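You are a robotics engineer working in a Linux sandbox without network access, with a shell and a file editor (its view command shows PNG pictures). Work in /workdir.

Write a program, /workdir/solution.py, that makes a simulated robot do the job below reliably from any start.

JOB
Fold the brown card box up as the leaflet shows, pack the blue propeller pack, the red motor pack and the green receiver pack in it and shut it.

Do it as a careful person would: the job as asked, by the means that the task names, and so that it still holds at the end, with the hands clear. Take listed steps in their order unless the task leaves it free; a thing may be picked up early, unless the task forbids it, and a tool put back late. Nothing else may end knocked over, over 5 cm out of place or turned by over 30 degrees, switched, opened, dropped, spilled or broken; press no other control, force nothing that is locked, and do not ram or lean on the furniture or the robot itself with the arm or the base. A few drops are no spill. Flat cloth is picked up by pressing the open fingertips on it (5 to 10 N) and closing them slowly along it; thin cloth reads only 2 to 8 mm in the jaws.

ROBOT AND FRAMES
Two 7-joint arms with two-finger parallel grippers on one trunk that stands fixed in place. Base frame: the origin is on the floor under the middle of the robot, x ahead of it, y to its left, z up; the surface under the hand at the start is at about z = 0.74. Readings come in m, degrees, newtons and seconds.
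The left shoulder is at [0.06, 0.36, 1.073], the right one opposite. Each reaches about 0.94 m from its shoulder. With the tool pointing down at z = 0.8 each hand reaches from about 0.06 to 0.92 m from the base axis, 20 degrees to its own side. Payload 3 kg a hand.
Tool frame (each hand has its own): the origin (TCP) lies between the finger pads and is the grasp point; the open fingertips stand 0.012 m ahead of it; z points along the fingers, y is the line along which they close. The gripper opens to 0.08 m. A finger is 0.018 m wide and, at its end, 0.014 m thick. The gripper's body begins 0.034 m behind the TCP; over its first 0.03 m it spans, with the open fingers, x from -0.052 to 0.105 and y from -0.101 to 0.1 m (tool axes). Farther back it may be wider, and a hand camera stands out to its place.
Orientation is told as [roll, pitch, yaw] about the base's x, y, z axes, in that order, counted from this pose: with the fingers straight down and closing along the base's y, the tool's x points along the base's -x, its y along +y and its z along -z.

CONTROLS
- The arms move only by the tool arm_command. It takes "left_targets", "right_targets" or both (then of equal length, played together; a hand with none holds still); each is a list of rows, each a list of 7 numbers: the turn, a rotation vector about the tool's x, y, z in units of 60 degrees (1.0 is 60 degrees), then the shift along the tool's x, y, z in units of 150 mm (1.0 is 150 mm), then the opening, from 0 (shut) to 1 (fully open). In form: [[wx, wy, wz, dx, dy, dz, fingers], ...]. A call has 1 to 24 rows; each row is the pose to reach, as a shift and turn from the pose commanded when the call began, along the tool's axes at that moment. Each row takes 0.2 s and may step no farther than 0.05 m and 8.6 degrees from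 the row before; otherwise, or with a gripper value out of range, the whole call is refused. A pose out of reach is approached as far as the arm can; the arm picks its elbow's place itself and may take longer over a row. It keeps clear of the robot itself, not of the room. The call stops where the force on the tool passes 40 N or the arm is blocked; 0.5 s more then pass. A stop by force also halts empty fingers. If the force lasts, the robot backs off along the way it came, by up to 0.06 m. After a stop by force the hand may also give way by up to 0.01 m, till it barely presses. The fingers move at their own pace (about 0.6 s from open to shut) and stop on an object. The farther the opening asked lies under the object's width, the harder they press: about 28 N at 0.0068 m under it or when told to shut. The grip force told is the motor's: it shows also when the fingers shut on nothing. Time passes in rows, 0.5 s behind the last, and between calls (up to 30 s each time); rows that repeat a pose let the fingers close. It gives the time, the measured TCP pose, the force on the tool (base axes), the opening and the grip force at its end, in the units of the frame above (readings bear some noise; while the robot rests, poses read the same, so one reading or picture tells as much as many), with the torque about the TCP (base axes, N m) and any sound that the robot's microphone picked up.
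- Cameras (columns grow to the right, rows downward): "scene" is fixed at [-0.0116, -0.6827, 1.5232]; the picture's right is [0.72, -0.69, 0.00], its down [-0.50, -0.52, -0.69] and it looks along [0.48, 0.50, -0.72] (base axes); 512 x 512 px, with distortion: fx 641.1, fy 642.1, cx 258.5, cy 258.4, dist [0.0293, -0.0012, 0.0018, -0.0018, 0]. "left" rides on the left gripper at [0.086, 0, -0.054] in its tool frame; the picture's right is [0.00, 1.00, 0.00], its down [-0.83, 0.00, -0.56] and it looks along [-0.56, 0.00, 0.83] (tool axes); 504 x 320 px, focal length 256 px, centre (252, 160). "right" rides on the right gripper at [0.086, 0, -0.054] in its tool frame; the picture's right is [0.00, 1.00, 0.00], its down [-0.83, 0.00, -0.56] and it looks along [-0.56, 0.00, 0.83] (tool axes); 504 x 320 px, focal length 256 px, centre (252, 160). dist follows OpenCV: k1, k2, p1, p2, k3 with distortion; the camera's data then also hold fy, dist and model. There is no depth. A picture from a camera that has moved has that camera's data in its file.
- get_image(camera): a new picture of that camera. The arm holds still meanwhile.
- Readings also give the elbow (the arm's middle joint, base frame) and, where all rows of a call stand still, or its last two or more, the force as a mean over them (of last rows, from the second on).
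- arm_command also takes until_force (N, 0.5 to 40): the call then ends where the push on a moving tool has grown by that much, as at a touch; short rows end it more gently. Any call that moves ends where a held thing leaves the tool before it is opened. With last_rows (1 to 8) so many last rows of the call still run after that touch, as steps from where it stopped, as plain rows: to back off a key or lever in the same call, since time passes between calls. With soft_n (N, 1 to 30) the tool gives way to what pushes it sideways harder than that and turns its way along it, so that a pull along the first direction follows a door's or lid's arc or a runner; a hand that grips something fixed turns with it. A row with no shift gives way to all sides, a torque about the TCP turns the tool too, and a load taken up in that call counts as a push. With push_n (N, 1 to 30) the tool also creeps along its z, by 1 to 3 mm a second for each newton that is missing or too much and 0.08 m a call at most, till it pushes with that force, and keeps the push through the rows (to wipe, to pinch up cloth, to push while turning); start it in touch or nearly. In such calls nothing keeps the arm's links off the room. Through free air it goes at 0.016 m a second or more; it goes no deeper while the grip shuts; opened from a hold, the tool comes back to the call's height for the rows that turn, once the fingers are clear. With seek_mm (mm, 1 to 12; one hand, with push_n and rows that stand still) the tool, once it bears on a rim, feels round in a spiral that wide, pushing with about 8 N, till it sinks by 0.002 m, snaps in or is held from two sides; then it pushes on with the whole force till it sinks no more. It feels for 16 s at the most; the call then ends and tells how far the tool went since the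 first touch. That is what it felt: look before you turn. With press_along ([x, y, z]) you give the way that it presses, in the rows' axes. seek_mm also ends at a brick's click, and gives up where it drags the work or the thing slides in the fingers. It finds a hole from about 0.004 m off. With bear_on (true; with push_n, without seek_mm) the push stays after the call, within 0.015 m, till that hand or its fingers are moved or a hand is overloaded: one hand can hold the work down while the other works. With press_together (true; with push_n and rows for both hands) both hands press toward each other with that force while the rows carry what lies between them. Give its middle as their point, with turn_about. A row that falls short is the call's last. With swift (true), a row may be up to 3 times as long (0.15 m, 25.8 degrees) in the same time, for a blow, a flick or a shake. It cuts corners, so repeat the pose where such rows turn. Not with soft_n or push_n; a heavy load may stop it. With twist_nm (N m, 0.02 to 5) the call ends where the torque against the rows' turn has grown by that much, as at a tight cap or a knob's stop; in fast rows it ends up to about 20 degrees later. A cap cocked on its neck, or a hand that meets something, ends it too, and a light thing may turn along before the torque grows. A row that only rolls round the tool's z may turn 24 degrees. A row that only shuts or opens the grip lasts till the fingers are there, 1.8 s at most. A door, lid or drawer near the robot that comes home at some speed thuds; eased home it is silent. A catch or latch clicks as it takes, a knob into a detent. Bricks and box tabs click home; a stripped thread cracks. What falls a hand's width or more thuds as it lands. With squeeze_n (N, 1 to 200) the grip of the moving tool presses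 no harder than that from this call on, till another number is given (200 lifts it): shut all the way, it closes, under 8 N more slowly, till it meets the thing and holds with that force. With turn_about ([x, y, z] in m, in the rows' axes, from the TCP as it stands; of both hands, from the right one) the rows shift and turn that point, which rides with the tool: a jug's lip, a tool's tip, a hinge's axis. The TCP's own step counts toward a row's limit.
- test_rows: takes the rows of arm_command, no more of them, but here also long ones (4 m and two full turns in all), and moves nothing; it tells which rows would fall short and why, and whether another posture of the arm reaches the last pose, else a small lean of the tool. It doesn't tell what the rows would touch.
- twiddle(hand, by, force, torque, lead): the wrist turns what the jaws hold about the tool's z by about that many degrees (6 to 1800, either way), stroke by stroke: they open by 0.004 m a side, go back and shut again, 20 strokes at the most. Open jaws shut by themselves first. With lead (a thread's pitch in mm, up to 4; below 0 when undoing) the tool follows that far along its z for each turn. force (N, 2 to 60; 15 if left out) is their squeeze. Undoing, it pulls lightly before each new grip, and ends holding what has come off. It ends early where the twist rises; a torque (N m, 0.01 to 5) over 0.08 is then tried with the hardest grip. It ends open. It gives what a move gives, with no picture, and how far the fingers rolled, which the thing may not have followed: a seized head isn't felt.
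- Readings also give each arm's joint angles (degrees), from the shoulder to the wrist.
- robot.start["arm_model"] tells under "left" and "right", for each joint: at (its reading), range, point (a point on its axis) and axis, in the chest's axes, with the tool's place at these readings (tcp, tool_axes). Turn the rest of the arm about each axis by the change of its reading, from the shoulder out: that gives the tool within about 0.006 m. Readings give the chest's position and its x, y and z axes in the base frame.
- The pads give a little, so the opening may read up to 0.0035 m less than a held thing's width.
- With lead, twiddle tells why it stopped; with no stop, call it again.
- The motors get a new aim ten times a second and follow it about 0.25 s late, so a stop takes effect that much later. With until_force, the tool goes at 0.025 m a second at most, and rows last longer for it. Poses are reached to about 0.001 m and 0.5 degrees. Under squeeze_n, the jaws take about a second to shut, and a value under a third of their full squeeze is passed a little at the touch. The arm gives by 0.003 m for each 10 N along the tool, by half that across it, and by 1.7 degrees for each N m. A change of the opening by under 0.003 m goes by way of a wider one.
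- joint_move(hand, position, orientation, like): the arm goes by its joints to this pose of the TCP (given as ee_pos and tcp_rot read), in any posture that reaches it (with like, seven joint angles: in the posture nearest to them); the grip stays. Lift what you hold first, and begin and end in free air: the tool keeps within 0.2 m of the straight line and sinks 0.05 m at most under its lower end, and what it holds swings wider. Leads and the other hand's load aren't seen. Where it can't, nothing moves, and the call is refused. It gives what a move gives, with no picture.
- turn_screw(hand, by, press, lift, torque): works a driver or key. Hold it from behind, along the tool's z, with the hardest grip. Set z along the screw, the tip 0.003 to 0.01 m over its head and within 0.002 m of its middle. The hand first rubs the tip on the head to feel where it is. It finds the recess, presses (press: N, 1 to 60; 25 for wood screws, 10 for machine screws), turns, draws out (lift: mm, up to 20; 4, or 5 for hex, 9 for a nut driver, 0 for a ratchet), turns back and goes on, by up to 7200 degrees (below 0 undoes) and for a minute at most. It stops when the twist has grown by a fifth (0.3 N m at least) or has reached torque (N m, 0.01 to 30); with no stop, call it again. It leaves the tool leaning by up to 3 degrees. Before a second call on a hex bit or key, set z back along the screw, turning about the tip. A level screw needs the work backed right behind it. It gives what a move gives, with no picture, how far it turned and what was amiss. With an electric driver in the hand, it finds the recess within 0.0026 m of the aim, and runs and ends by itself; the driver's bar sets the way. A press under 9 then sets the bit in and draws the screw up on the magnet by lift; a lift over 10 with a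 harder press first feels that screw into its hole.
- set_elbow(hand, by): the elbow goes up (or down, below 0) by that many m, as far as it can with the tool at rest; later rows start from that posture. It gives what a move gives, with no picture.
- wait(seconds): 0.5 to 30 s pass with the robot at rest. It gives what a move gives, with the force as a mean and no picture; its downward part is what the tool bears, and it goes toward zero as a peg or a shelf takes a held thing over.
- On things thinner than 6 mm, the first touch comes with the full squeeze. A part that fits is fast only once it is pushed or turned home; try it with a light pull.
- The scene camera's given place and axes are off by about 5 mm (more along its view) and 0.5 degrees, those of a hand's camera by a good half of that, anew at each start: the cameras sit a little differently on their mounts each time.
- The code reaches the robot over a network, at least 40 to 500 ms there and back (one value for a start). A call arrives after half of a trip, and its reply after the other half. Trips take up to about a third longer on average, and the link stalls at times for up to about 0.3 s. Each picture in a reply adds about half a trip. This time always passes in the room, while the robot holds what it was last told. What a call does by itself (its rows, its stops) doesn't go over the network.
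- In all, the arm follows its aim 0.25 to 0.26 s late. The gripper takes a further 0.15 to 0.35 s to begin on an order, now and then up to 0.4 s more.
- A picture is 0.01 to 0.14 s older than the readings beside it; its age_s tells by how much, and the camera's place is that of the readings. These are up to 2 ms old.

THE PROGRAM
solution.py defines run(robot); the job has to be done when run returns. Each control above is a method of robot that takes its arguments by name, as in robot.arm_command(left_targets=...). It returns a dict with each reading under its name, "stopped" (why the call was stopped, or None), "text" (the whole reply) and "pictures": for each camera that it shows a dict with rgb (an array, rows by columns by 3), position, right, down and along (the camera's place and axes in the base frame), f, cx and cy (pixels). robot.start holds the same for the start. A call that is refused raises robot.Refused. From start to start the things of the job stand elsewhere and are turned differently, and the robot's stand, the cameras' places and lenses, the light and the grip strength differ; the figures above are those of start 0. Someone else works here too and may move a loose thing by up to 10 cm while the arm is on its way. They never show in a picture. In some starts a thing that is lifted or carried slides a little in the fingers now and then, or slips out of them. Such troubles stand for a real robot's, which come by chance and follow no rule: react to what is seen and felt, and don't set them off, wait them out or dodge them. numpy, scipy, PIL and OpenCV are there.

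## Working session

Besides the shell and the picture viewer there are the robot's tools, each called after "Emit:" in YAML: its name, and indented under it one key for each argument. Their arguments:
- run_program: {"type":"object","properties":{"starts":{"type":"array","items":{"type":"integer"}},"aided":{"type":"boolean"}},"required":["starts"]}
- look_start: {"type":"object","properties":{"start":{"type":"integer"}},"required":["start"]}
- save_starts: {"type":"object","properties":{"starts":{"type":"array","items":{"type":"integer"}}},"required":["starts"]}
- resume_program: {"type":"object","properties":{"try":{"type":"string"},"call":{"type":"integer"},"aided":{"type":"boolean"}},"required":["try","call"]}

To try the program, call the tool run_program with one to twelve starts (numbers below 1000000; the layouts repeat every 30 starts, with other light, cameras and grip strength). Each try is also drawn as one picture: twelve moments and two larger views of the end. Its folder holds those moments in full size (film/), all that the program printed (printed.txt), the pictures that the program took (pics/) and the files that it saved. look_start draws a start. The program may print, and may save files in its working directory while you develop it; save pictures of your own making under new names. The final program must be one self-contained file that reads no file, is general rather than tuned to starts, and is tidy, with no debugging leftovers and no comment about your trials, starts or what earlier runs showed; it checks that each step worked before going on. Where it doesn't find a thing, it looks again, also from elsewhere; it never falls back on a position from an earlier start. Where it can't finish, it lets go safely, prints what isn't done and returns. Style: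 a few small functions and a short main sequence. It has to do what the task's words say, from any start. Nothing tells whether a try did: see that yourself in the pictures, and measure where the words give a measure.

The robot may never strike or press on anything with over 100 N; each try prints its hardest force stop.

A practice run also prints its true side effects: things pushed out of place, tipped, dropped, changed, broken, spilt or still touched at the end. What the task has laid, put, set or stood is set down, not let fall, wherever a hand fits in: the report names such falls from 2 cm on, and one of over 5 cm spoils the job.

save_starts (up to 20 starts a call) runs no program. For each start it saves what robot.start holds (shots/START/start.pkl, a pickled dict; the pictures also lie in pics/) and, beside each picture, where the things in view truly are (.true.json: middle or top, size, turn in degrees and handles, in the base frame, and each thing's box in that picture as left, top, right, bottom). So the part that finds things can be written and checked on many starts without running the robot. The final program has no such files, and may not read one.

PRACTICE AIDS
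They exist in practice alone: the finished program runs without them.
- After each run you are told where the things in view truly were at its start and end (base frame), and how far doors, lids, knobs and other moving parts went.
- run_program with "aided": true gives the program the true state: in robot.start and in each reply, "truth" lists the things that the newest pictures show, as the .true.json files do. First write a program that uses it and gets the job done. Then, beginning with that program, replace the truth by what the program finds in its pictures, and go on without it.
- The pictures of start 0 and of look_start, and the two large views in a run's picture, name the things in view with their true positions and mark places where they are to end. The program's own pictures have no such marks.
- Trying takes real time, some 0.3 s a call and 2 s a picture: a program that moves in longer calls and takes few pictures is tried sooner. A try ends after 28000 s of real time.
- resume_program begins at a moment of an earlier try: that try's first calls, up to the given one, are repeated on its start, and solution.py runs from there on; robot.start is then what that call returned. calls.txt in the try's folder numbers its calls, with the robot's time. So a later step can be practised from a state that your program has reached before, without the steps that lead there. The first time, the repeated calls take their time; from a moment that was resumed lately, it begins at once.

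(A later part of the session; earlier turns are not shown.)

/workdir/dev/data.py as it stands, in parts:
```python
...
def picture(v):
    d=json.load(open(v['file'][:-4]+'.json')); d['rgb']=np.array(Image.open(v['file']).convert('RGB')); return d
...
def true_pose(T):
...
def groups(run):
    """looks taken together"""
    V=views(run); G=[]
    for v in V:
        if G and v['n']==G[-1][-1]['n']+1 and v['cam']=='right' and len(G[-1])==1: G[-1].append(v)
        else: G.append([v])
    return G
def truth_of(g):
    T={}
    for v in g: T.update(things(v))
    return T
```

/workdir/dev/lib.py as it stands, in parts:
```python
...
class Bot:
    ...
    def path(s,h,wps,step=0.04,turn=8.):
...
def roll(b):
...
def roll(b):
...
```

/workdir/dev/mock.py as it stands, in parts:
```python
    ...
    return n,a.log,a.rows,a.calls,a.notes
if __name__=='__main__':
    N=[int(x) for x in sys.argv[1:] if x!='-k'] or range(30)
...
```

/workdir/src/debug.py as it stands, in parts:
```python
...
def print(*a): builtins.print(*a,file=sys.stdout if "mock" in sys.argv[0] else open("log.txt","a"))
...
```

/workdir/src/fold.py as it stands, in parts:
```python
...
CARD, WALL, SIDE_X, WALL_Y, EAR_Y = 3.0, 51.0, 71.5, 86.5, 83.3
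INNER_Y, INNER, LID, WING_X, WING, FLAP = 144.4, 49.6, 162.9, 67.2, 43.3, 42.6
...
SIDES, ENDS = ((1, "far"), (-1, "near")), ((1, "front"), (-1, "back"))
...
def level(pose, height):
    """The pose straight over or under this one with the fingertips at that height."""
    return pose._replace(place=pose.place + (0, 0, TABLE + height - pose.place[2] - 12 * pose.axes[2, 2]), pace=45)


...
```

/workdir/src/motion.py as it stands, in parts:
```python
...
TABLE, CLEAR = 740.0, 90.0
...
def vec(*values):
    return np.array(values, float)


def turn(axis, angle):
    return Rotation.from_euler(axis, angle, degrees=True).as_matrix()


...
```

```bash
cd /workdir; cat src/debug.py src/aided.py dev/data.py dev/mont.py dev/q.sh dev/tr.sh dev/l.sh; ls runs/089_start3 | head -20; ls runs/089_start3/pics | head; ls runs/089_start3/pics | wc -l
```

```text
# ================= practice layer
import sys,builtins
def print(*a): builtins.print(*a,file=sys.stdout if "mock" in sys.argv[0] else open("log.txt","a"))
np.set_printoptions(precision=1,suppress=True,linewidth=220)
class Spy:
    def __init__(s,robot):
        s.r=robot; s.Refused=robot.Refused; s.start=robot.start; s.truth={}; s.n=0; s.box=None; s.last=robot.start; s.quiet=False; s.take(robot.start)
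    def take(s,rep):
        if 'left_ee_pos' in rep: s.last=rep
        t=rep.get('truth')
        if t:
            if isinstance(t,dict): t=t.get('things',t)
            s.fresh={x['name'].replace('brown card box ','') for x in t}
            for x in t: s.truth[x['name'].replace('brown card box ','')]=x
        return rep
    def __getattr__(s,name):
        f=getattr(s.r,name)
        def call(**kw):
            rep=s.take(f(**kw)); s.n+=1
            if not s.quiet: s.show(name,kw,rep)
            return rep
        return call
    def ang(s): return ' '.join(''.join(w[0] for w in k.split())+'=%.0f'%v['now'] for k,v in s.truth.items() if 'now' in v and abs(v['now'])>0.9 and k in s.fresh and 'switch' not in k) if s.truth else ''
    def show(s,name,kw,rep):
        fr=sys._getframe(2)
        while fr.f_code.co_name in('move','go','look','both','each','play','<lambda>','<dictcomp>','<listcomp>'): fr=fr.f_back
        B=s.box or Frame(0,0,0); r=s.last; o=f"[{s.n}] {fr.f_code.co_name}:{fr.f_lineno}"
        open('joints.txt','a').write(repr((s.n,r['left_joint angles'],r['right_joint angles'],'meet the other' in rep['text'],'leant' in rep['text']))+'\n')
        if name=='get_image':
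            print(o,'look',kw['camera'],s.ang()); import json
            open('views.jsonl','a').write(json.dumps(dict(n=s.n,cam=kw['camera'],truth=rep.get('truth'),tag=getattr(s,'tag',None),hands={k:r[k] for k in r if k.endswith(('ee_pos','tcp_rot','gripper_width'))}))+'\n'); return
        for h in HANDS:
            R=turn('xyz',r[h+'_tcp_rot'])@DOWN; p=1000*vec(*r[h+'_ee_pos'])+12*R[:,2]; f=B.axes.T@vec(*r.get(h+'_mean force',r[h+'_ft_force']))
            if h+'_targets' in kw or kw.get('hand')==h: o+=f" {h[0].upper()}{B.local(p)} g{1000*r[h+'_gripper_width']:.1f}/{r[h+'_gripper_force']:.0f} F{np.round(f).astype(int)}"
            elif np.linalg.norm(f)>2.5: o+=f" {h[0]}F{np.round(f).astype(int)}"
        if 'brown card box' in s.truth:
            t=s.truth['brown card box']; o+=f" b{np.round(B.local(1000*vec(*t['centre']))-(0,0,1.5)).astype(int)}{(t['yaw']-B.yaw)%360-180:.0f}"+(f" t{t['tilt']}" if t['tilt'] else '')
        extra=[l for l in rep['text'].split('\n') if not l.startswith(('left_','right_','chest','clock','stops so far','left joints','right joints'))]
        print(o,s.ang(),[e[:160] for e in extra if e] or '')
    def frame(s):
        t=s.truth['brown card box']; a=t['yaw']+180
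        M={'brown card box':(0,0),'left side':(71.5,0),'right side':(-71.5,0),'front wall':(0,86.6),'back wall':(0,-86.6)}
        if abs(s.truth.get('back wall',{'now':9})['now'])<3: M['lid']=(0,-137.5)
        if abs(s.truth.get('front wall',{'now':9})['now'])<3: M['wall top']=(0,137.5)
        k=[n for n in M if n in s.fresh]
        A=np.array([complex(*M[n]) for n in k]); B=1000*np.array([complex(*s.truth[n].get('pivot',s.truth[n]['centre'])[:2]) for n in k])
        if len(k)>=4: a=np.degrees(np.angle(np.sum((B-B.mean())*np.conj(A-A.mean()))))
        c=B.mean()-A.mean()*np.exp(1j*np.radians(a))
        s.box=Frame(c.real,c.imag,(a+180)%360-180); return s.box
    def fold(s): return {rename(k):v['now'] for k,v in s.truth.items() if 'now' in v and k in s.fresh and 'switch' not in k}
def rename(k): return k.replace('left','far').replace('right','near').replace('lid wing','wing').replace('lid flap','flap')
NAMES=['far side','near side','far front ear','near front ear','far back ear','near back ear','front wall','wall top','inner wall','back wall','lid','far wing','near wing','flap']
class Eyes:
    def __init__(s,arms): s.arms=arms; s.spy=arms.robot; s.fold=dict.fromkeys(NAMES,0.); s.packs={}
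    def take(s):
        T=s.spy.truth
        for p in PACKS:
            if p.name in T and (p.name in s.spy.fresh or p not in s.packs): s.packs[p]=Frame(*1000*vec(*T[p.name]['centre'][:2]),T[p.name]['yaw'])
    def find_things(s):
        s.see_box({},tag='high'); t=s.spy.truth.get('box leaflet')
        s.leaflet=Frame(1000*t['centre'][0]-96.5,1000*t['centre'][1],0) if t else Frame(s.box.origin[0]+188,s.box.origin[1]-60,0)
    def calibrate(s): s.see_box({},tag='cal')
    def see_box(s,expect,cameras=HANDS,tag='box'):
        s.fold.update(expect); s.spy.tag=(tag,expect); fresh=set()
        for c in cameras: s.arms.look(c); s.fold.update(s.spy.fold()); s.take(); fresh|=s.spy.fresh
        s.spy.fresh=fresh; s.box=s.spy.frame(); s.box.fold=s.fold; print('frame',s.box.origin,round(s.box.yaw,1),{p.name[0]:s.box.local(f.origin)[:2].round() for p,f in s.packs.items()})
    def see_pack(s,pack):
        s.spy.tag=('pack',pack.name); s.arms.look('left'); s.take(); return pack.name in s.spy.fresh
_run=run
def run(robot): _run(Spy(robot))
def resumed(robot,upto):
    arms=Arms(Spy(robot)); eyes=Eyes(arms); steps=job()
    for st in steps[:upto]: eyes.fold.update(st.expect)
    eyes.find_things(); return arms,eyes,steps
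import json,glob,os,numpy as np
from PIL import Image
def views(run):
    fs=sorted(f for f in glob.glob(run+'/pics/*.png') if not os.path.basename(f).startswith('000_'))
    fs.sort(key=lambda f:int(os.path.basename(f).split('_')[0]))
    V=[json.loads(l) for l in open(run+'/views.jsonl')]
    assert len(V)==len(fs),(len(V),len(fs))
    for v,f in zip(V,fs):
        assert v['cam'] in f; v['file']=f
    return V
def picture(v):
    d=json.load(open(v['file'][:-4]+'.json')); d['rgb']=np.array(Image.open(v['file']).convert('RGB')); return d
def things(v):
    t=v['truth']; t=t.get('things',t) if isinstance(t,dict) else t
    return {x['name'].replace('brown card box ','').replace('left','far').replace('right','near').replace('lid wing','wing').replace('lid flap','flap'):x for x in t or []}
def true_pose(T):
    M={'brown card box':(0,0),'far side':(71.5,0),'near side':(-71.5,0),'front wall':(0,86.5),'back wall':(0,-86.5)}
    if abs(T.get('back wall',{'now':9})['now'])<3:
        M['lid']=(0,-137.5)
        if abs(T.get('lid',{'now':9})['now'])<3: M.update({'far wing':(67.2,-219),'near wing':(-67.2,-219),'flap':(0,-300.4)})
    if abs(T.get('front wall',{'now':9})['now'])<3: M['wall top']=(0,137.5)
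    k=[n for n in M if n in T]
    A=np.array([complex(*M[n]) for n in k]); B=1000*np.array([complex(*T[n].get('pivot',T[n]['centre'])[:2]) for n in k])
    a=np.angle(np.sum((B-B.mean())*np.conj(A-A.mean()))); c=B.mean()-A.mean()*np.exp(1j*a)
    return np.array([c.real,c.imag,np.degrees(a)])
def groups(run):
    """looks taken together"""
    V=views(run); G=[]
    for v in V:
        if G and v['n']==G[-1][-1]['n']+1 and v['cam']=='right' and len(G[-1])==1: G[-1].append(v)
        else: G.append([v])
    return G
def truth_of(g):
    T={}
    for v in g: T.update(things(v))
    return T
import sys
from PIL import Image, ImageDraw
# usage: mont.py out cols scale files...
out,cols,sc=sys.argv[1],int(sys.argv[2]),float(sys.argv[3]); fs=sys.argv[4:]
ims=[]
for f in fs:
    im=Image.open(f).convert('RGB')
    if ('_left' in f or '_right' in f): im=im.rotate(180)
    im=im.resize((int(im.width*sc),int(im.height*sc)),Image.LANCZOS)
    ImageDraw.Draw(im).text((3,3),f.split('/')[-1],fill=(255,255,0))
    ims.append(im)
w=max(i.width for i in ims);h=max(i.height for i in ims)
W=Image.new('RGB',(w*cols,h*((len(ims)+cols-1)//cols)))
for i,im in enumerate(ims): W.paste(im,((i%cols)*w,(i//cols)*h))
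W.save(out)
cat $(ls -d /workdir/runs/* | tail -${2:-1} | head -1)/log.txt | sed -E 's/  +/ /g; s/\[ /[/g; s/ \]/]/g; s/ (rfe|lfe|lbe|rbe)=(88|89|9[0-4])//g' | cut -c1-${1:-200}
# troubles of a run
for d in /workdir/runs/$1_*; do echo "== $(basename $d)"; grep -n -B1 "^While\|^Not done\|^The box\|Error" $d/log.txt | grep -v "^--" | sed -E 's/  +/ /g; s/\[ /[/g; s/ (rfe|lfe|rs|ls|rbe|lbe|fw)=(88|89|9[0-4])//g' | cut -c1-${2:-230}; grep -A12 Traceback $d/printed.txt | tail -4; done
# run start from to
sed -n "$3,$4p" /workdir/runs/$1_start$2/log.txt | sed -E 's/  +/ /g; s/\[ /[/g; s/ \]/]/g; s/ (rfe|lfe|rs|ls|rbe|lbe|fw)=(88|89|9[0-4])//g' | cut -c1-${5:-220}
calls.txt
film
film.png
joints.txt
log.txt
pics
printed.txt
solution.py
views.jsonl
000_left.json
000_left.png
000_right.json
000_right.png
000_scene.json
000_scene.png
002_left.json
002_left.png
003_right.json
003_right.png
80
```

```bash
cd /workdir; python3 - <<'E'
import sys; sys.path.insert(0,'dev')
from data import *
for s in (2,3,9,10,15,19,23,27):
    G=groups(f'runs/089_start{s}')
    print(s,len(G),[ (g[0]['tag'][0],list(g[0]['tag'][1])[:1] if isinstance(g[0]['tag'][1],dict) else g[0]['tag'][1][:3]) for g in G][-6:])
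G=groups('runs/089_start2')
for i,g in enumerate(G): print(i,[v['file'].split('/')[-1] for v in g],g[0]['tag'])
T=truth_of(G[-1])
for k,v in T.items(): print(k,v)
E
```

```text
2 29 [('pack', 'red'), ('box', []), ('pack', 'blu'), ('box', []), ('box', ['back wall']), ('box', ['back wall'])]
3 19 [('box', ['near back ear']), ('box', ['far back ear']), ('box', ['front wall']), ('box', ['inner wall']), ('box', ['inner wall']), ('box', ['inner wall'])]
9 7 [('cal', []), ('cal', []), ('pack', 'red'), ('box', []), ('box', []), ('box', ['far side'])]
10 36 [('box', []), ('pack', 'blu'), ('box', []), ('box', ['back wall']), ('box', ['back wall']), ('box', ['back wall'])]
15 34 [('box', ['near wing']), ('box', ['back wall']), ('box', ['back wall']), ('box', ['near wing']), ('box', ['near wing']), ('box', ['near wing'])]
19 16 [('box', ['near back ear']), ('box', ['far back ear']), ('box', ['front wall']), ('box', ['inner wall']), ('box', ['inner wall']), ('box', ['inner wall'])]
23 36 [('pack', 'red'), ('box', []), ('pack', 'blu'), ('box', []), ('box', ['back wall']), ('box', ['back wall'])]
27 23 [('box', ['far back ear']), ('box', ['front wall']), ('box', ['front wall']), ('box', ['inner wall']), ('box', ['inner wall']), ('box', ['inner wall'])]
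0 ['002_left.png', '003_right.png'] ['high', {}]
1 ['006_left.png', '007_right.png'] ['cal', {}]
2 ['010_left.png', '011_right.png'] ['cal', {}]
3 ['018_left.png', '019_right.png'] ['box', {}]
4 ['026_left.png', '027_right.png'] ['box', {}]
5 ['050_left.png', '051_right.png'] ['box', {'far side': 21}]
6 ['077_left.png', '079_right.png'] ['box', {'near side': 21}]
7 ['092_left.png', '093_right.png'] ['box', {'far side': 63}]
8 ['104_left.png', '105_right.png'] ['box', {'near side': 63}]
9 ['114_left.png', '115_right.png'] ['box', {'near front ear': 90}]
10 ['124_left.png', '125_right.png'] ['box', {'far front ear': 90}]
11 ['134_left.png', '135_right.png'] ['box', {'near back ear': 90}]
12 ['145_left.png', '146_right.png'] ['box', {'far back ear': 90}]
13 ['165_left.png', '166_right.png'] ['box', {'front wall': 58, 'inner wall': 20}]
14 ['182_left.png', '183_right.png'] ['box', {'inner wall': 100, 'wall top': 80, 'front wall': 90, 'far side': 90, 'near side': 90}]
15 ['204_left.png', '205_right.png'] ['box', {'far wing': 21}]
16 ['224_left.png', '225_right.png'] ['box', {'near wing': 21}]
17 ['237_left.png', '238_right.png'] ['box', {'far wing': 90}]
18 ['249_left.png', '250_right.png'] ['box', {'near wing': 90}]
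19 ['261_left.png', '262_right.png'] ['box', {'back wall': 12}]
20 ['276_left.png', '277_right.png'] ['box', {'back wall': 33, 'flap': 49}]
21 ['280_left.png'] ['pack', 'green receiver pack']
22 ['290_left.png', '291_right.png'] ['box', {}]
23 ['294_left.png'] ['pack', 'red motor pack']
24 ['304_left.png', '305_right.png'] ['box', {}]
25 ['308_left.png'] ['pack', 'blue propeller pack']
26 ['318_left.png', '319_right.png'] ['box', {}]
27 ['327_left.png'] ['box', {'back wall': 91, 'lid': 61}]
28 ['336_left.png', '337_right.png'] ['box', {'back wall': 89, 'lid': 90, 'flap': 86}]
brown card box {'name': 'brown card box', 'centre': [0.433, -0.019, 0.741], 'size': [0.143, 0.173, 0.003], 'yaw': 177.0, 'tilt': 0, 'foot_top_z': [0.74, 0.743]}
blue propeller pack {'name': 'blue propeller pack', 'centre': [0.433, -0.058, 0.752], 'size': [0.084, 0.034, 0.018], 'yaw': 177.0, 'tilt': 0, 'foot_top_z': [0.743, 0.761]}
inside {'name': 'brown card box inside', 'top': [0.433, -0.021, 0.743], 'size': [0.116, 0.136], 'yaw': 177.0}
red motor pack {'name': 'red motor pack', 'centre': [0.468, 0.009, 0.753], 'size': [0.044, 0.04, 0.02], 'yaw': -3.0, 'tilt': 0, 'foot_top_z': [0.743, 0.763]}
green receiver pack {'name': 'green receiver pack', 'centre': [0.409, 0.006, 0.751], 'size': [0.058, 0.034, 0.017], 'yaw': -93.0, 'tilt': 0, 'foot_top_z': [0.743, 0.76]}
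wall top {'name': 'brown card box wall top', 'centre': [0.437, 0.064, 0.793], 'moves': 'turns', 'axis': [1.0, -0.05, 0.0], 'pivot': [0.437, 0.068, 0.792], 'now': 80.2, 'shut_open': [90.0, 0.0]}
flap {'name': 'brown card box lid flap', 'centre': [0.437, 0.056, 0.772], 'handles': [[0.437, 0.057, 0.758]], 'moves': 'turns', 'axis': [-1.0, 0.05, 0.0], 'pivot': [0.437, 0.055, 0.793], 'now': 87.4, 'shut_open': [90.0, 0.0]}
inner wall {'name': 'brown card box inner wall', 'centre': [0.437, 0.061, 0.768], 'handles': [[0.437, 0.06, 0.751]], 'moves': 'turns', 'axis': [1.0, -0.05, 0.0], 'pivot': [0.437, 0.061, 0.794], 'now': 98.9, 'shut_open': [90.0, 0.0]}
front wall {'name': 'brown card box front wall', 'centre': [0.437, 0.068, 0.767], 'moves': 'turns', 'axis': [1.0, -0.05, 0.0], 'pivot': [0.437, 0.068, 0.741], 'now': 89.5, 'shut_open': [90.0, 0.0]}
lid {'name': 'brown card box lid', 'centre': [0.433, -0.026, 0.793], 'moves': 'turns', 'axis': [-1.0, 0.05, 0.0], 'pivot': [0.429, -0.108, 0.792], 'now': 92.3, 'shut_open': [90.0, 0.0]}
far front ear {'name': 'brown card box left front ear', 'centre': [0.48, 0.062, 0.767], 'handles': [[0.457, 0.064, 0.757]], 'moves': 'turns', 'axis': [0.01, 0.0, 1.0], 'pivot': [0.509, 0.061, 0.768], 'now': 89.6, 'shut_open': [90.0, 0.0]}
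near front ear {'name': 'brown card box right front ear', 'centre': [0.395, 0.066, 0.767], 'handles': [[0.418, 0.065, 0.762]], 'moves': 'turns', 'axis': [-0.01, 0.0, -1.0], 'pivot': [0.366, 0.068, 0.768], 'now': 89.6, 'shut_open': [90.0, 0.0]}
back wall {'name': 'brown card box back wall', 'centre': [0.429, -0.107, 0.767], 'moves': 'turns', 'axis': [-1.0, 0.05, 0.0], 'pivot': [0.429, -0.105, 0.741], 'now': 87.5, 'shut_open': [90.0, 0.0]}
far wing {'name': 'brown card box left lid wing', 'centre': [0.5, -0.026, 0.773], 'handles': [[0.501, -0.014, 0.758]], 'moves': 'turns', 'axis': [0.05, 1.0, 0.0], 'pivot': [0.5, -0.029, 0.793], 'now': 89.3, 'shut_open': [90.0, 0.0]}
near wing {'name': 'brown card box right lid wing', 'centre': [0.366, -0.019, 0.773], 'handles': [[0.366, -0.008, 0.758]], 'moves': 'turns', 'axis': [-0.05, -1.0, 0.0], 'pivot': [0.366, -0.023, 0.793], 'now': 89.9, 'shut_open': [90.0, 0.0]}
far back ear {'name': 'brown card box left back ear', 'centre': [0.472, -0.104, 0.767], 'handles': [[0.45, -0.103, 0.757]], 'moves': 'turns', 'axis': [-0.01, 0.0, -1.0], 'pivot': [0.501, -0.106, 0.768], 'now': 89.7, 'shut_open': [90.0, 0.0]}
```

```bash
cd /workdir; P=runs/089_start2/pics; python3 dev/mont.py /tmp/m.png 4 0.9 $P/002_left.png $P/003_right.png $P/006_left.png $P/007_right.png $P/050_left.png $P/051_right.png $P/145_left.png $P/146_right.png $P/165_left.png $P/166_right.png $P/182_left.png $P/183_right.png $P/261_left.png $P/262_right.png $P/276_left.png $P/277_right.png $P/318_left.png $P/319_right.png $P/327_left.png $P/336_left.png
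```

```text
(no output)
```

View /tmp/m.png

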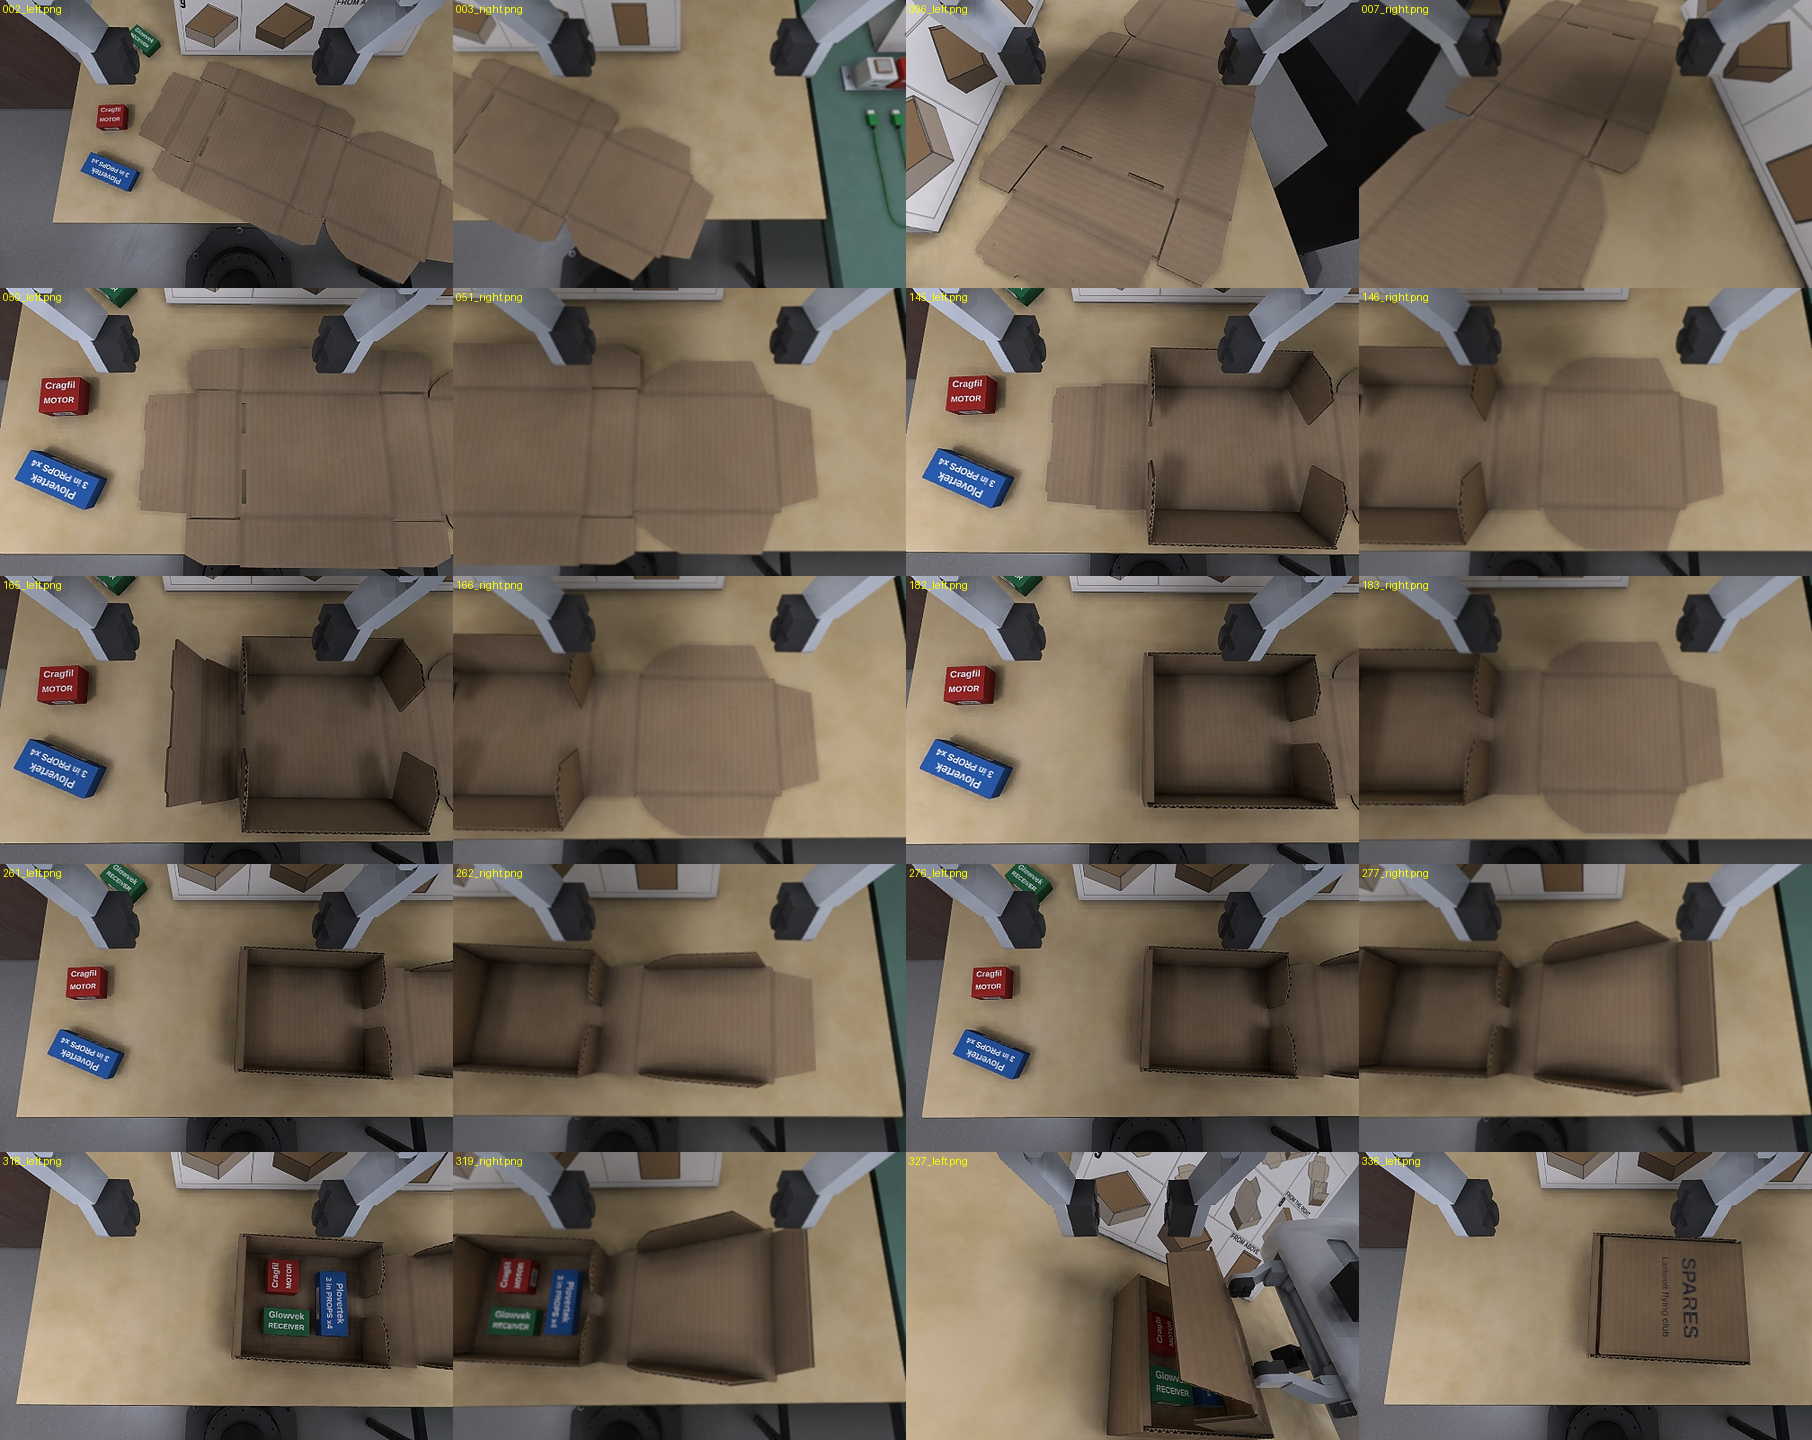

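```bash
cd /workdir; cat > src/vision.py <<'E'

# ---------------------------------------------------------------- the box's shape

Panel = namedtuple("Panel", "parent pivot axis corners")


def mirrored(*half):
    return [*half, *[(-x, y) for x, y in half[::-1]]]


def cut_out():
    """The blank's panels as they lie flat, each with the crease that joins it to its parent."""
    def along(parent, y, *half):
        return Panel(parent, vec(0, y, CARD / 2), vec(np.sign(y), 0, 0), vec(*mirrored(*half)))

    lid, flap, top = -WALL_Y - WALL, -WALL_Y - WALL - LID, WALL_Y + WALL
    panels = {"base": along(None, 0, (SIDE_X, -WALL_Y), (SIDE_X, WALL_Y)),
              "front wall": along("base", WALL_Y, (72, WALL_Y), (72, top)),
              "wall top": along("front wall", top, (69, top), (69, INNER_Y)),
              "inner wall": along("wall top", INNER_Y, (68.5, INNER_Y), (65.5, 194), (56, 194), (56, 197), (23, 197), (23, 194)),
              "back wall": along("base", -WALL_Y, (SIDE_X, -WALL_Y), (SIDE_X, lid)),
              "lid": along("back wall", lid, (67.7, lid), (67.7, flap)),
              "flap": along("lid", flap, (62, flap), (51, flap - FLAP))}
    wing = vec((WING_X, -144.5), (75, -147), (85, -153), (97, -168), (110.5, -192), (110.5, -279), (WING_X, -295))
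    ear = vec((74.2, EAR_Y), (74.2, 143), (111, 143), (121, 123), (121, EAR_Y))
    wall = vec((SIDE_X, -84), (SIDE_X, 84), (SIDE_X + WALL, 84), (SIDE_X + WALL, -84))
    for side, name in SIDES:
        panels[f"{name} side"] = Panel("base", vec(side * SIDE_X, 0, CARD / 2), vec(0, -side, 0), wall * (side, 1))
        panels[f"{name} wing"] = Panel("lid", vec(side * WING_X, 0, CARD / 2), vec(0, -side, 0), wing * (side, 1))
        for end, part in ENDS:
            panels[f"{name} {part} ear"] = Panel(f"{name} side", vec(0, end * EAR_Y, CARD / 2), vec(end, 0, 0), ear * (side, end))
    return panels


PANELS = cut_out()
FOLDS = list(PANELS)[1:]


def placed(shape):
    """Each panel's axes and origin in the base frame, for a shape told as x, y, yaw and the angles of the folds."""
    places = {"base": (turn("z", shape[2]), vec(*shape[:2], TABLE))}
    bends = Rotation.from_rotvec([np.radians(angle) * PANELS[name].axis for name, angle in zip(FOLDS, shape[3:])]).as_matrix()
    for name, bend in zip(FOLDS, bends):
        (axes, origin), pivot = places[PANELS[name].parent], PANELS[name].pivot
        places[name] = axes @ bend, origin + axes @ (pivot - bend @ pivot)
    return [np.array(part) for part in zip(*places.values())]


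def rims():
    """Points along the panels' edges, each with its panel's number, its edge's way and the way out of the panel."""
    found = []
    for number, panel in enumerate(PANELS.values()):
        wound = np.sign(cv2.contourArea(np.float32(panel.corners), True))
        for start, end in zip(panel.corners, np.roll(panel.corners, -1, axis=0)):
            count, way = int(np.linalg.norm(end - start) / 5), (end - start) / np.linalg.norm(end - start)
            found += [(number, (*start + (end - start) * (k + 0.5) / count, CARD / 2), (*way, 0), (wound * way[1], -wound * way[0], 0))
                      for k in range(count if count > 1 else 0)]
    return [np.array(part) for part in zip(*found)]


RIM_PANEL, RIM_POINT, RIM_WAY, RIM_OUT = rims()


# ---------------------------------------------------------------- pictures

class View:
    """A hand camera's picture, with a map that is 1 on the card and 0 off it."""

    def __init__(self, camera, picture):
        self.camera, self.rgb, self.focal = camera, np.asarray(picture["rgb"]), picture["f"]
        self.centre = vec(picture["cx"], picture["cy"]) - 0.5
        self.told = 1000 * vec(*picture["position"]), vec(picture["right"], picture["down"], picture["along"]).T
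        self.mount(np.zeros(6))
        red, green, blue = np.log(cv2.GaussianBlur(np.float32(self.rgb) + 2, (0, 0), 0.8)).transpose(2, 0, 1)
        self.warmth, self.tan = green - blue, red - 1.3 * green + 0.3 * blue

    def mount(self, error):
        """Corrects the camera's place by a shift and a turn in its own axes."""
        place, axes = self.told
        self.place, self.axes = place + axes @ error[:3], axes @ Rotation.from_rotvec(np.radians(error[3:])).as_matrix()

    def pixels(self, points):
        local = (points - self.place) @ self.axes
        return self.centre + self.focal * local[..., :2] / np.maximum(local[..., 2:], 20)

    def on_plane(self, pixels, height):
        rays = np.c_[(pixels - self.centre) / self.focal, np.ones(len(pixels))] @ self.axes.T
        return (self.place + rays * (TABLE + height - self.place[2]) / rays[:, 2:])[:, :2]
E
cat > dev/v1.py <<'E'
import sys; sys.path.insert(0,'dev')
from data import *
for f in ('motion','fold','vision'): exec(open(f'src/{f}.py').read())
def true_shapes(G):
    fold=dict.fromkeys(FOLDS,0.); out=[]
    for g in G:
        T=truth_of(g)
        if isinstance(g[0]['tag'][1],dict): fold.update(g[0]['tag'][1])
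        fold.update({k:v['now'] for k,v in T.items() if k in fold})
        try: p=true_pose(T)
        except Exception: p=out[-1][:3]
        if not np.isfinite(p).all(): p=out[-1][:3]
        out.append(np.r_[p,[fold[k] for k in FOLDS]])
    return out
def sil(view,shape):
    m=np.zeros(view.rgb.shape[:2],np.uint8)
    for p,a,o in zip(PANELS.values(),*placed(shape)):
        for z in (0,CARD): cv2.fillPoly(m,[np.int32(np.round(16*view.pixels(np.c_[p.corners,np.full(len(p.corners),z)]@a.T+o)))],1,shift=4)
    return m
if __name__=='__main__':
  np.set_printoptions(precision=3,suppress=True,linewidth=200)
  for s in (2,3,9,10,15,19,23,27):
    G=groups(f'runs/089_start{s}'); S=true_shapes(G); R={'left':[],'right':[]}
    for g,sh in zip(G,S):
        if g[0]['tag'][0]=='pack': continue
        for v in g:
            w=View(v['cam'],picture(v)); m=sil(w,sh); k=np.ones((15,15),np.uint8)
            ins=cv2.erode(m,k)>0; ring=(cv2.dilate(m,np.ones((45,45),np.uint8))>0)&(cv2.dilate(m,k)==0)
            ins[215:]=0; ring[215:]=0; ring&=w.warmth>0.15
            if ins.sum()>500: R[v['cam']].append([np.median(w.tan[ins]),np.median(w.tan[ring]),np.median(w.warmth[ins]),np.median(w.warmth[ring]),np.subtract(*np.percentile(w.tan[ring],[84,16]))/2,np.percentile(w.tan[ins],5),np.percentile(w.tan[ins],95)])
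    for c in R: A=np.array(R[c]); print(s,c[0],np.median(A,0),'range card',A[:,0].min().round(3),A[:,0].max().round(3),'table',A[:,1].min().round(3),A[:,1].max().round(3))
E
python3 dev/v1.py
```

```text
2 l [0.116 0.058 0.193 0.213 0.009 0.097 0.145] range card 0.106 0.131 table 0.051 0.069
2 r [0.109 0.049 0.202 0.224 0.009 0.098 0.137] range card 0.106 0.127 table 0.044 0.066
3 l [0.136 0.077 0.308 0.334 0.01  0.124 0.152] range card 0.134 0.145 table 0.073 0.123
3 r [0.114 0.049 0.249 0.271 0.007 0.103 0.126] range card 0.111 0.117 table 0.047 0.055
9 l [0.154 0.09  0.24  0.274 0.008 0.138 0.165] range card 0.153 0.156 table 0.089 0.093
9 r [0.15  0.088 0.244 0.268 0.006 0.137 0.162] range card 0.148 0.151 table 0.085 0.094
10 l [0.098 0.042 0.241 0.278 0.01  0.082 0.126] range card 0.092 0.117 table 0.034 0.056
10 r [0.138 0.071 0.268 0.288 0.007 0.125 0.158] range card 0.134 0.152 table 0.069 0.095
15 l [ 0.032 -0.01   0.182  0.207  0.009  0.018  0.064] range card 0.025 0.04 table -0.02 -0.006
15 r [0.088 0.028 0.153 0.177 0.006 0.077 0.113] range card 0.084 0.091 table 0.025 0.043
19 l [0.149 0.09  0.321 0.353 0.011 0.135 0.17 ] range card 0.145 0.157 table 0.084 0.123
19 r [0.103 0.047 0.256 0.258 0.006 0.082 0.124] range card 0.1 0.105 table 0.046 0.049
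23 l [0.062 0.003 0.238 0.241 0.007 0.038 0.083] range card 0.042 0.068 table -0.001 0.006
23 r [0.09  0.034 0.255 0.252 0.006 0.068 0.122] range card 0.08 0.102 table 0.032 0.038
27 l [0.136 0.087 0.27  0.307 0.011 0.121 0.148] range card 0.13 0.145 table 0.076 0.119
27 r [0.102 0.045 0.262 0.264 0.006 0.084 0.117] range card 0.096 0.105 table 0.044 0.048
```

```bash
cd /workdir; python3 - <<'E'
s=open('src/vision.py').read()
s=s.replace('''        red, green, blue = np.log(cv2.GaussianBlur(np.float32(self.rgb) + 2, (0, 0), 0.8)).transpose(2, 0, 1)
        self.warmth, self.tan = green - blue, red - 1.3 * green + 0.3 * blue
''','''        red, green, blue = np.log(cv2.GaussianBlur(np.float32(self.rgb) + 2, (0, 0), 0.8)).transpose(2, 0, 1)
        warmth, tan = green - blue, red - 1.3 * green + 0.3 * blue
        warm = np.abs(warmth - np.percentile(warmth, 70)) < 0.1
        table = warm & (green > np.percentile(green[warm], 80))
        warmth, tan, light = (level - np.median(level[table]) for level in (warmth, tan, green))
        self.warmth, self.tan, self.light = warmth, tan, light
        self.warm = np.clip(0.5 + (warmth + 0.15) / 0.12, 0, 1)
        self.card = np.clip(np.minimum(tan / 0.06, (0.3 - tan) / 0.05), 0, 1) * self.warm
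''')
open('src/vision.py','w').write(s)
E
cat > dev/v2.py <<'E'
import sys; sys.path.insert(0,'dev')
from v1 import *
def show(items,out,cols=4):
    ims=[]
    for s,i,c in items:
        G=groups(f'runs/089_start{s}'); v=G[i][c]; w=View(v['cam'],picture(v))
        ims.append(np.rot90(np.dstack([np.uint8(255*w.card)]*3),2))
    while len(ims)%cols: ims.append(0*ims[0])
    Image.fromarray(np.vstack([np.hstack(ims[i:i+cols]) for i in range(0,len(ims),cols)])).save(out)
show([(15,0,0),(15,0,1),(15,1,0),(15,1,1),(15,15,0),(15,15,1),(15,28,0),(15,28,1),(27,2,0),(27,2,1),(27,22,0),(27,22,1),(10,2,0),(10,30,0),(10,30,1),(10,33,0),(23,0,0),(23,18,0),(23,34,0),(23,35,0)],'/tmp/m.png')
E
python3 dev/v2.py
```

```text
(no output)
```

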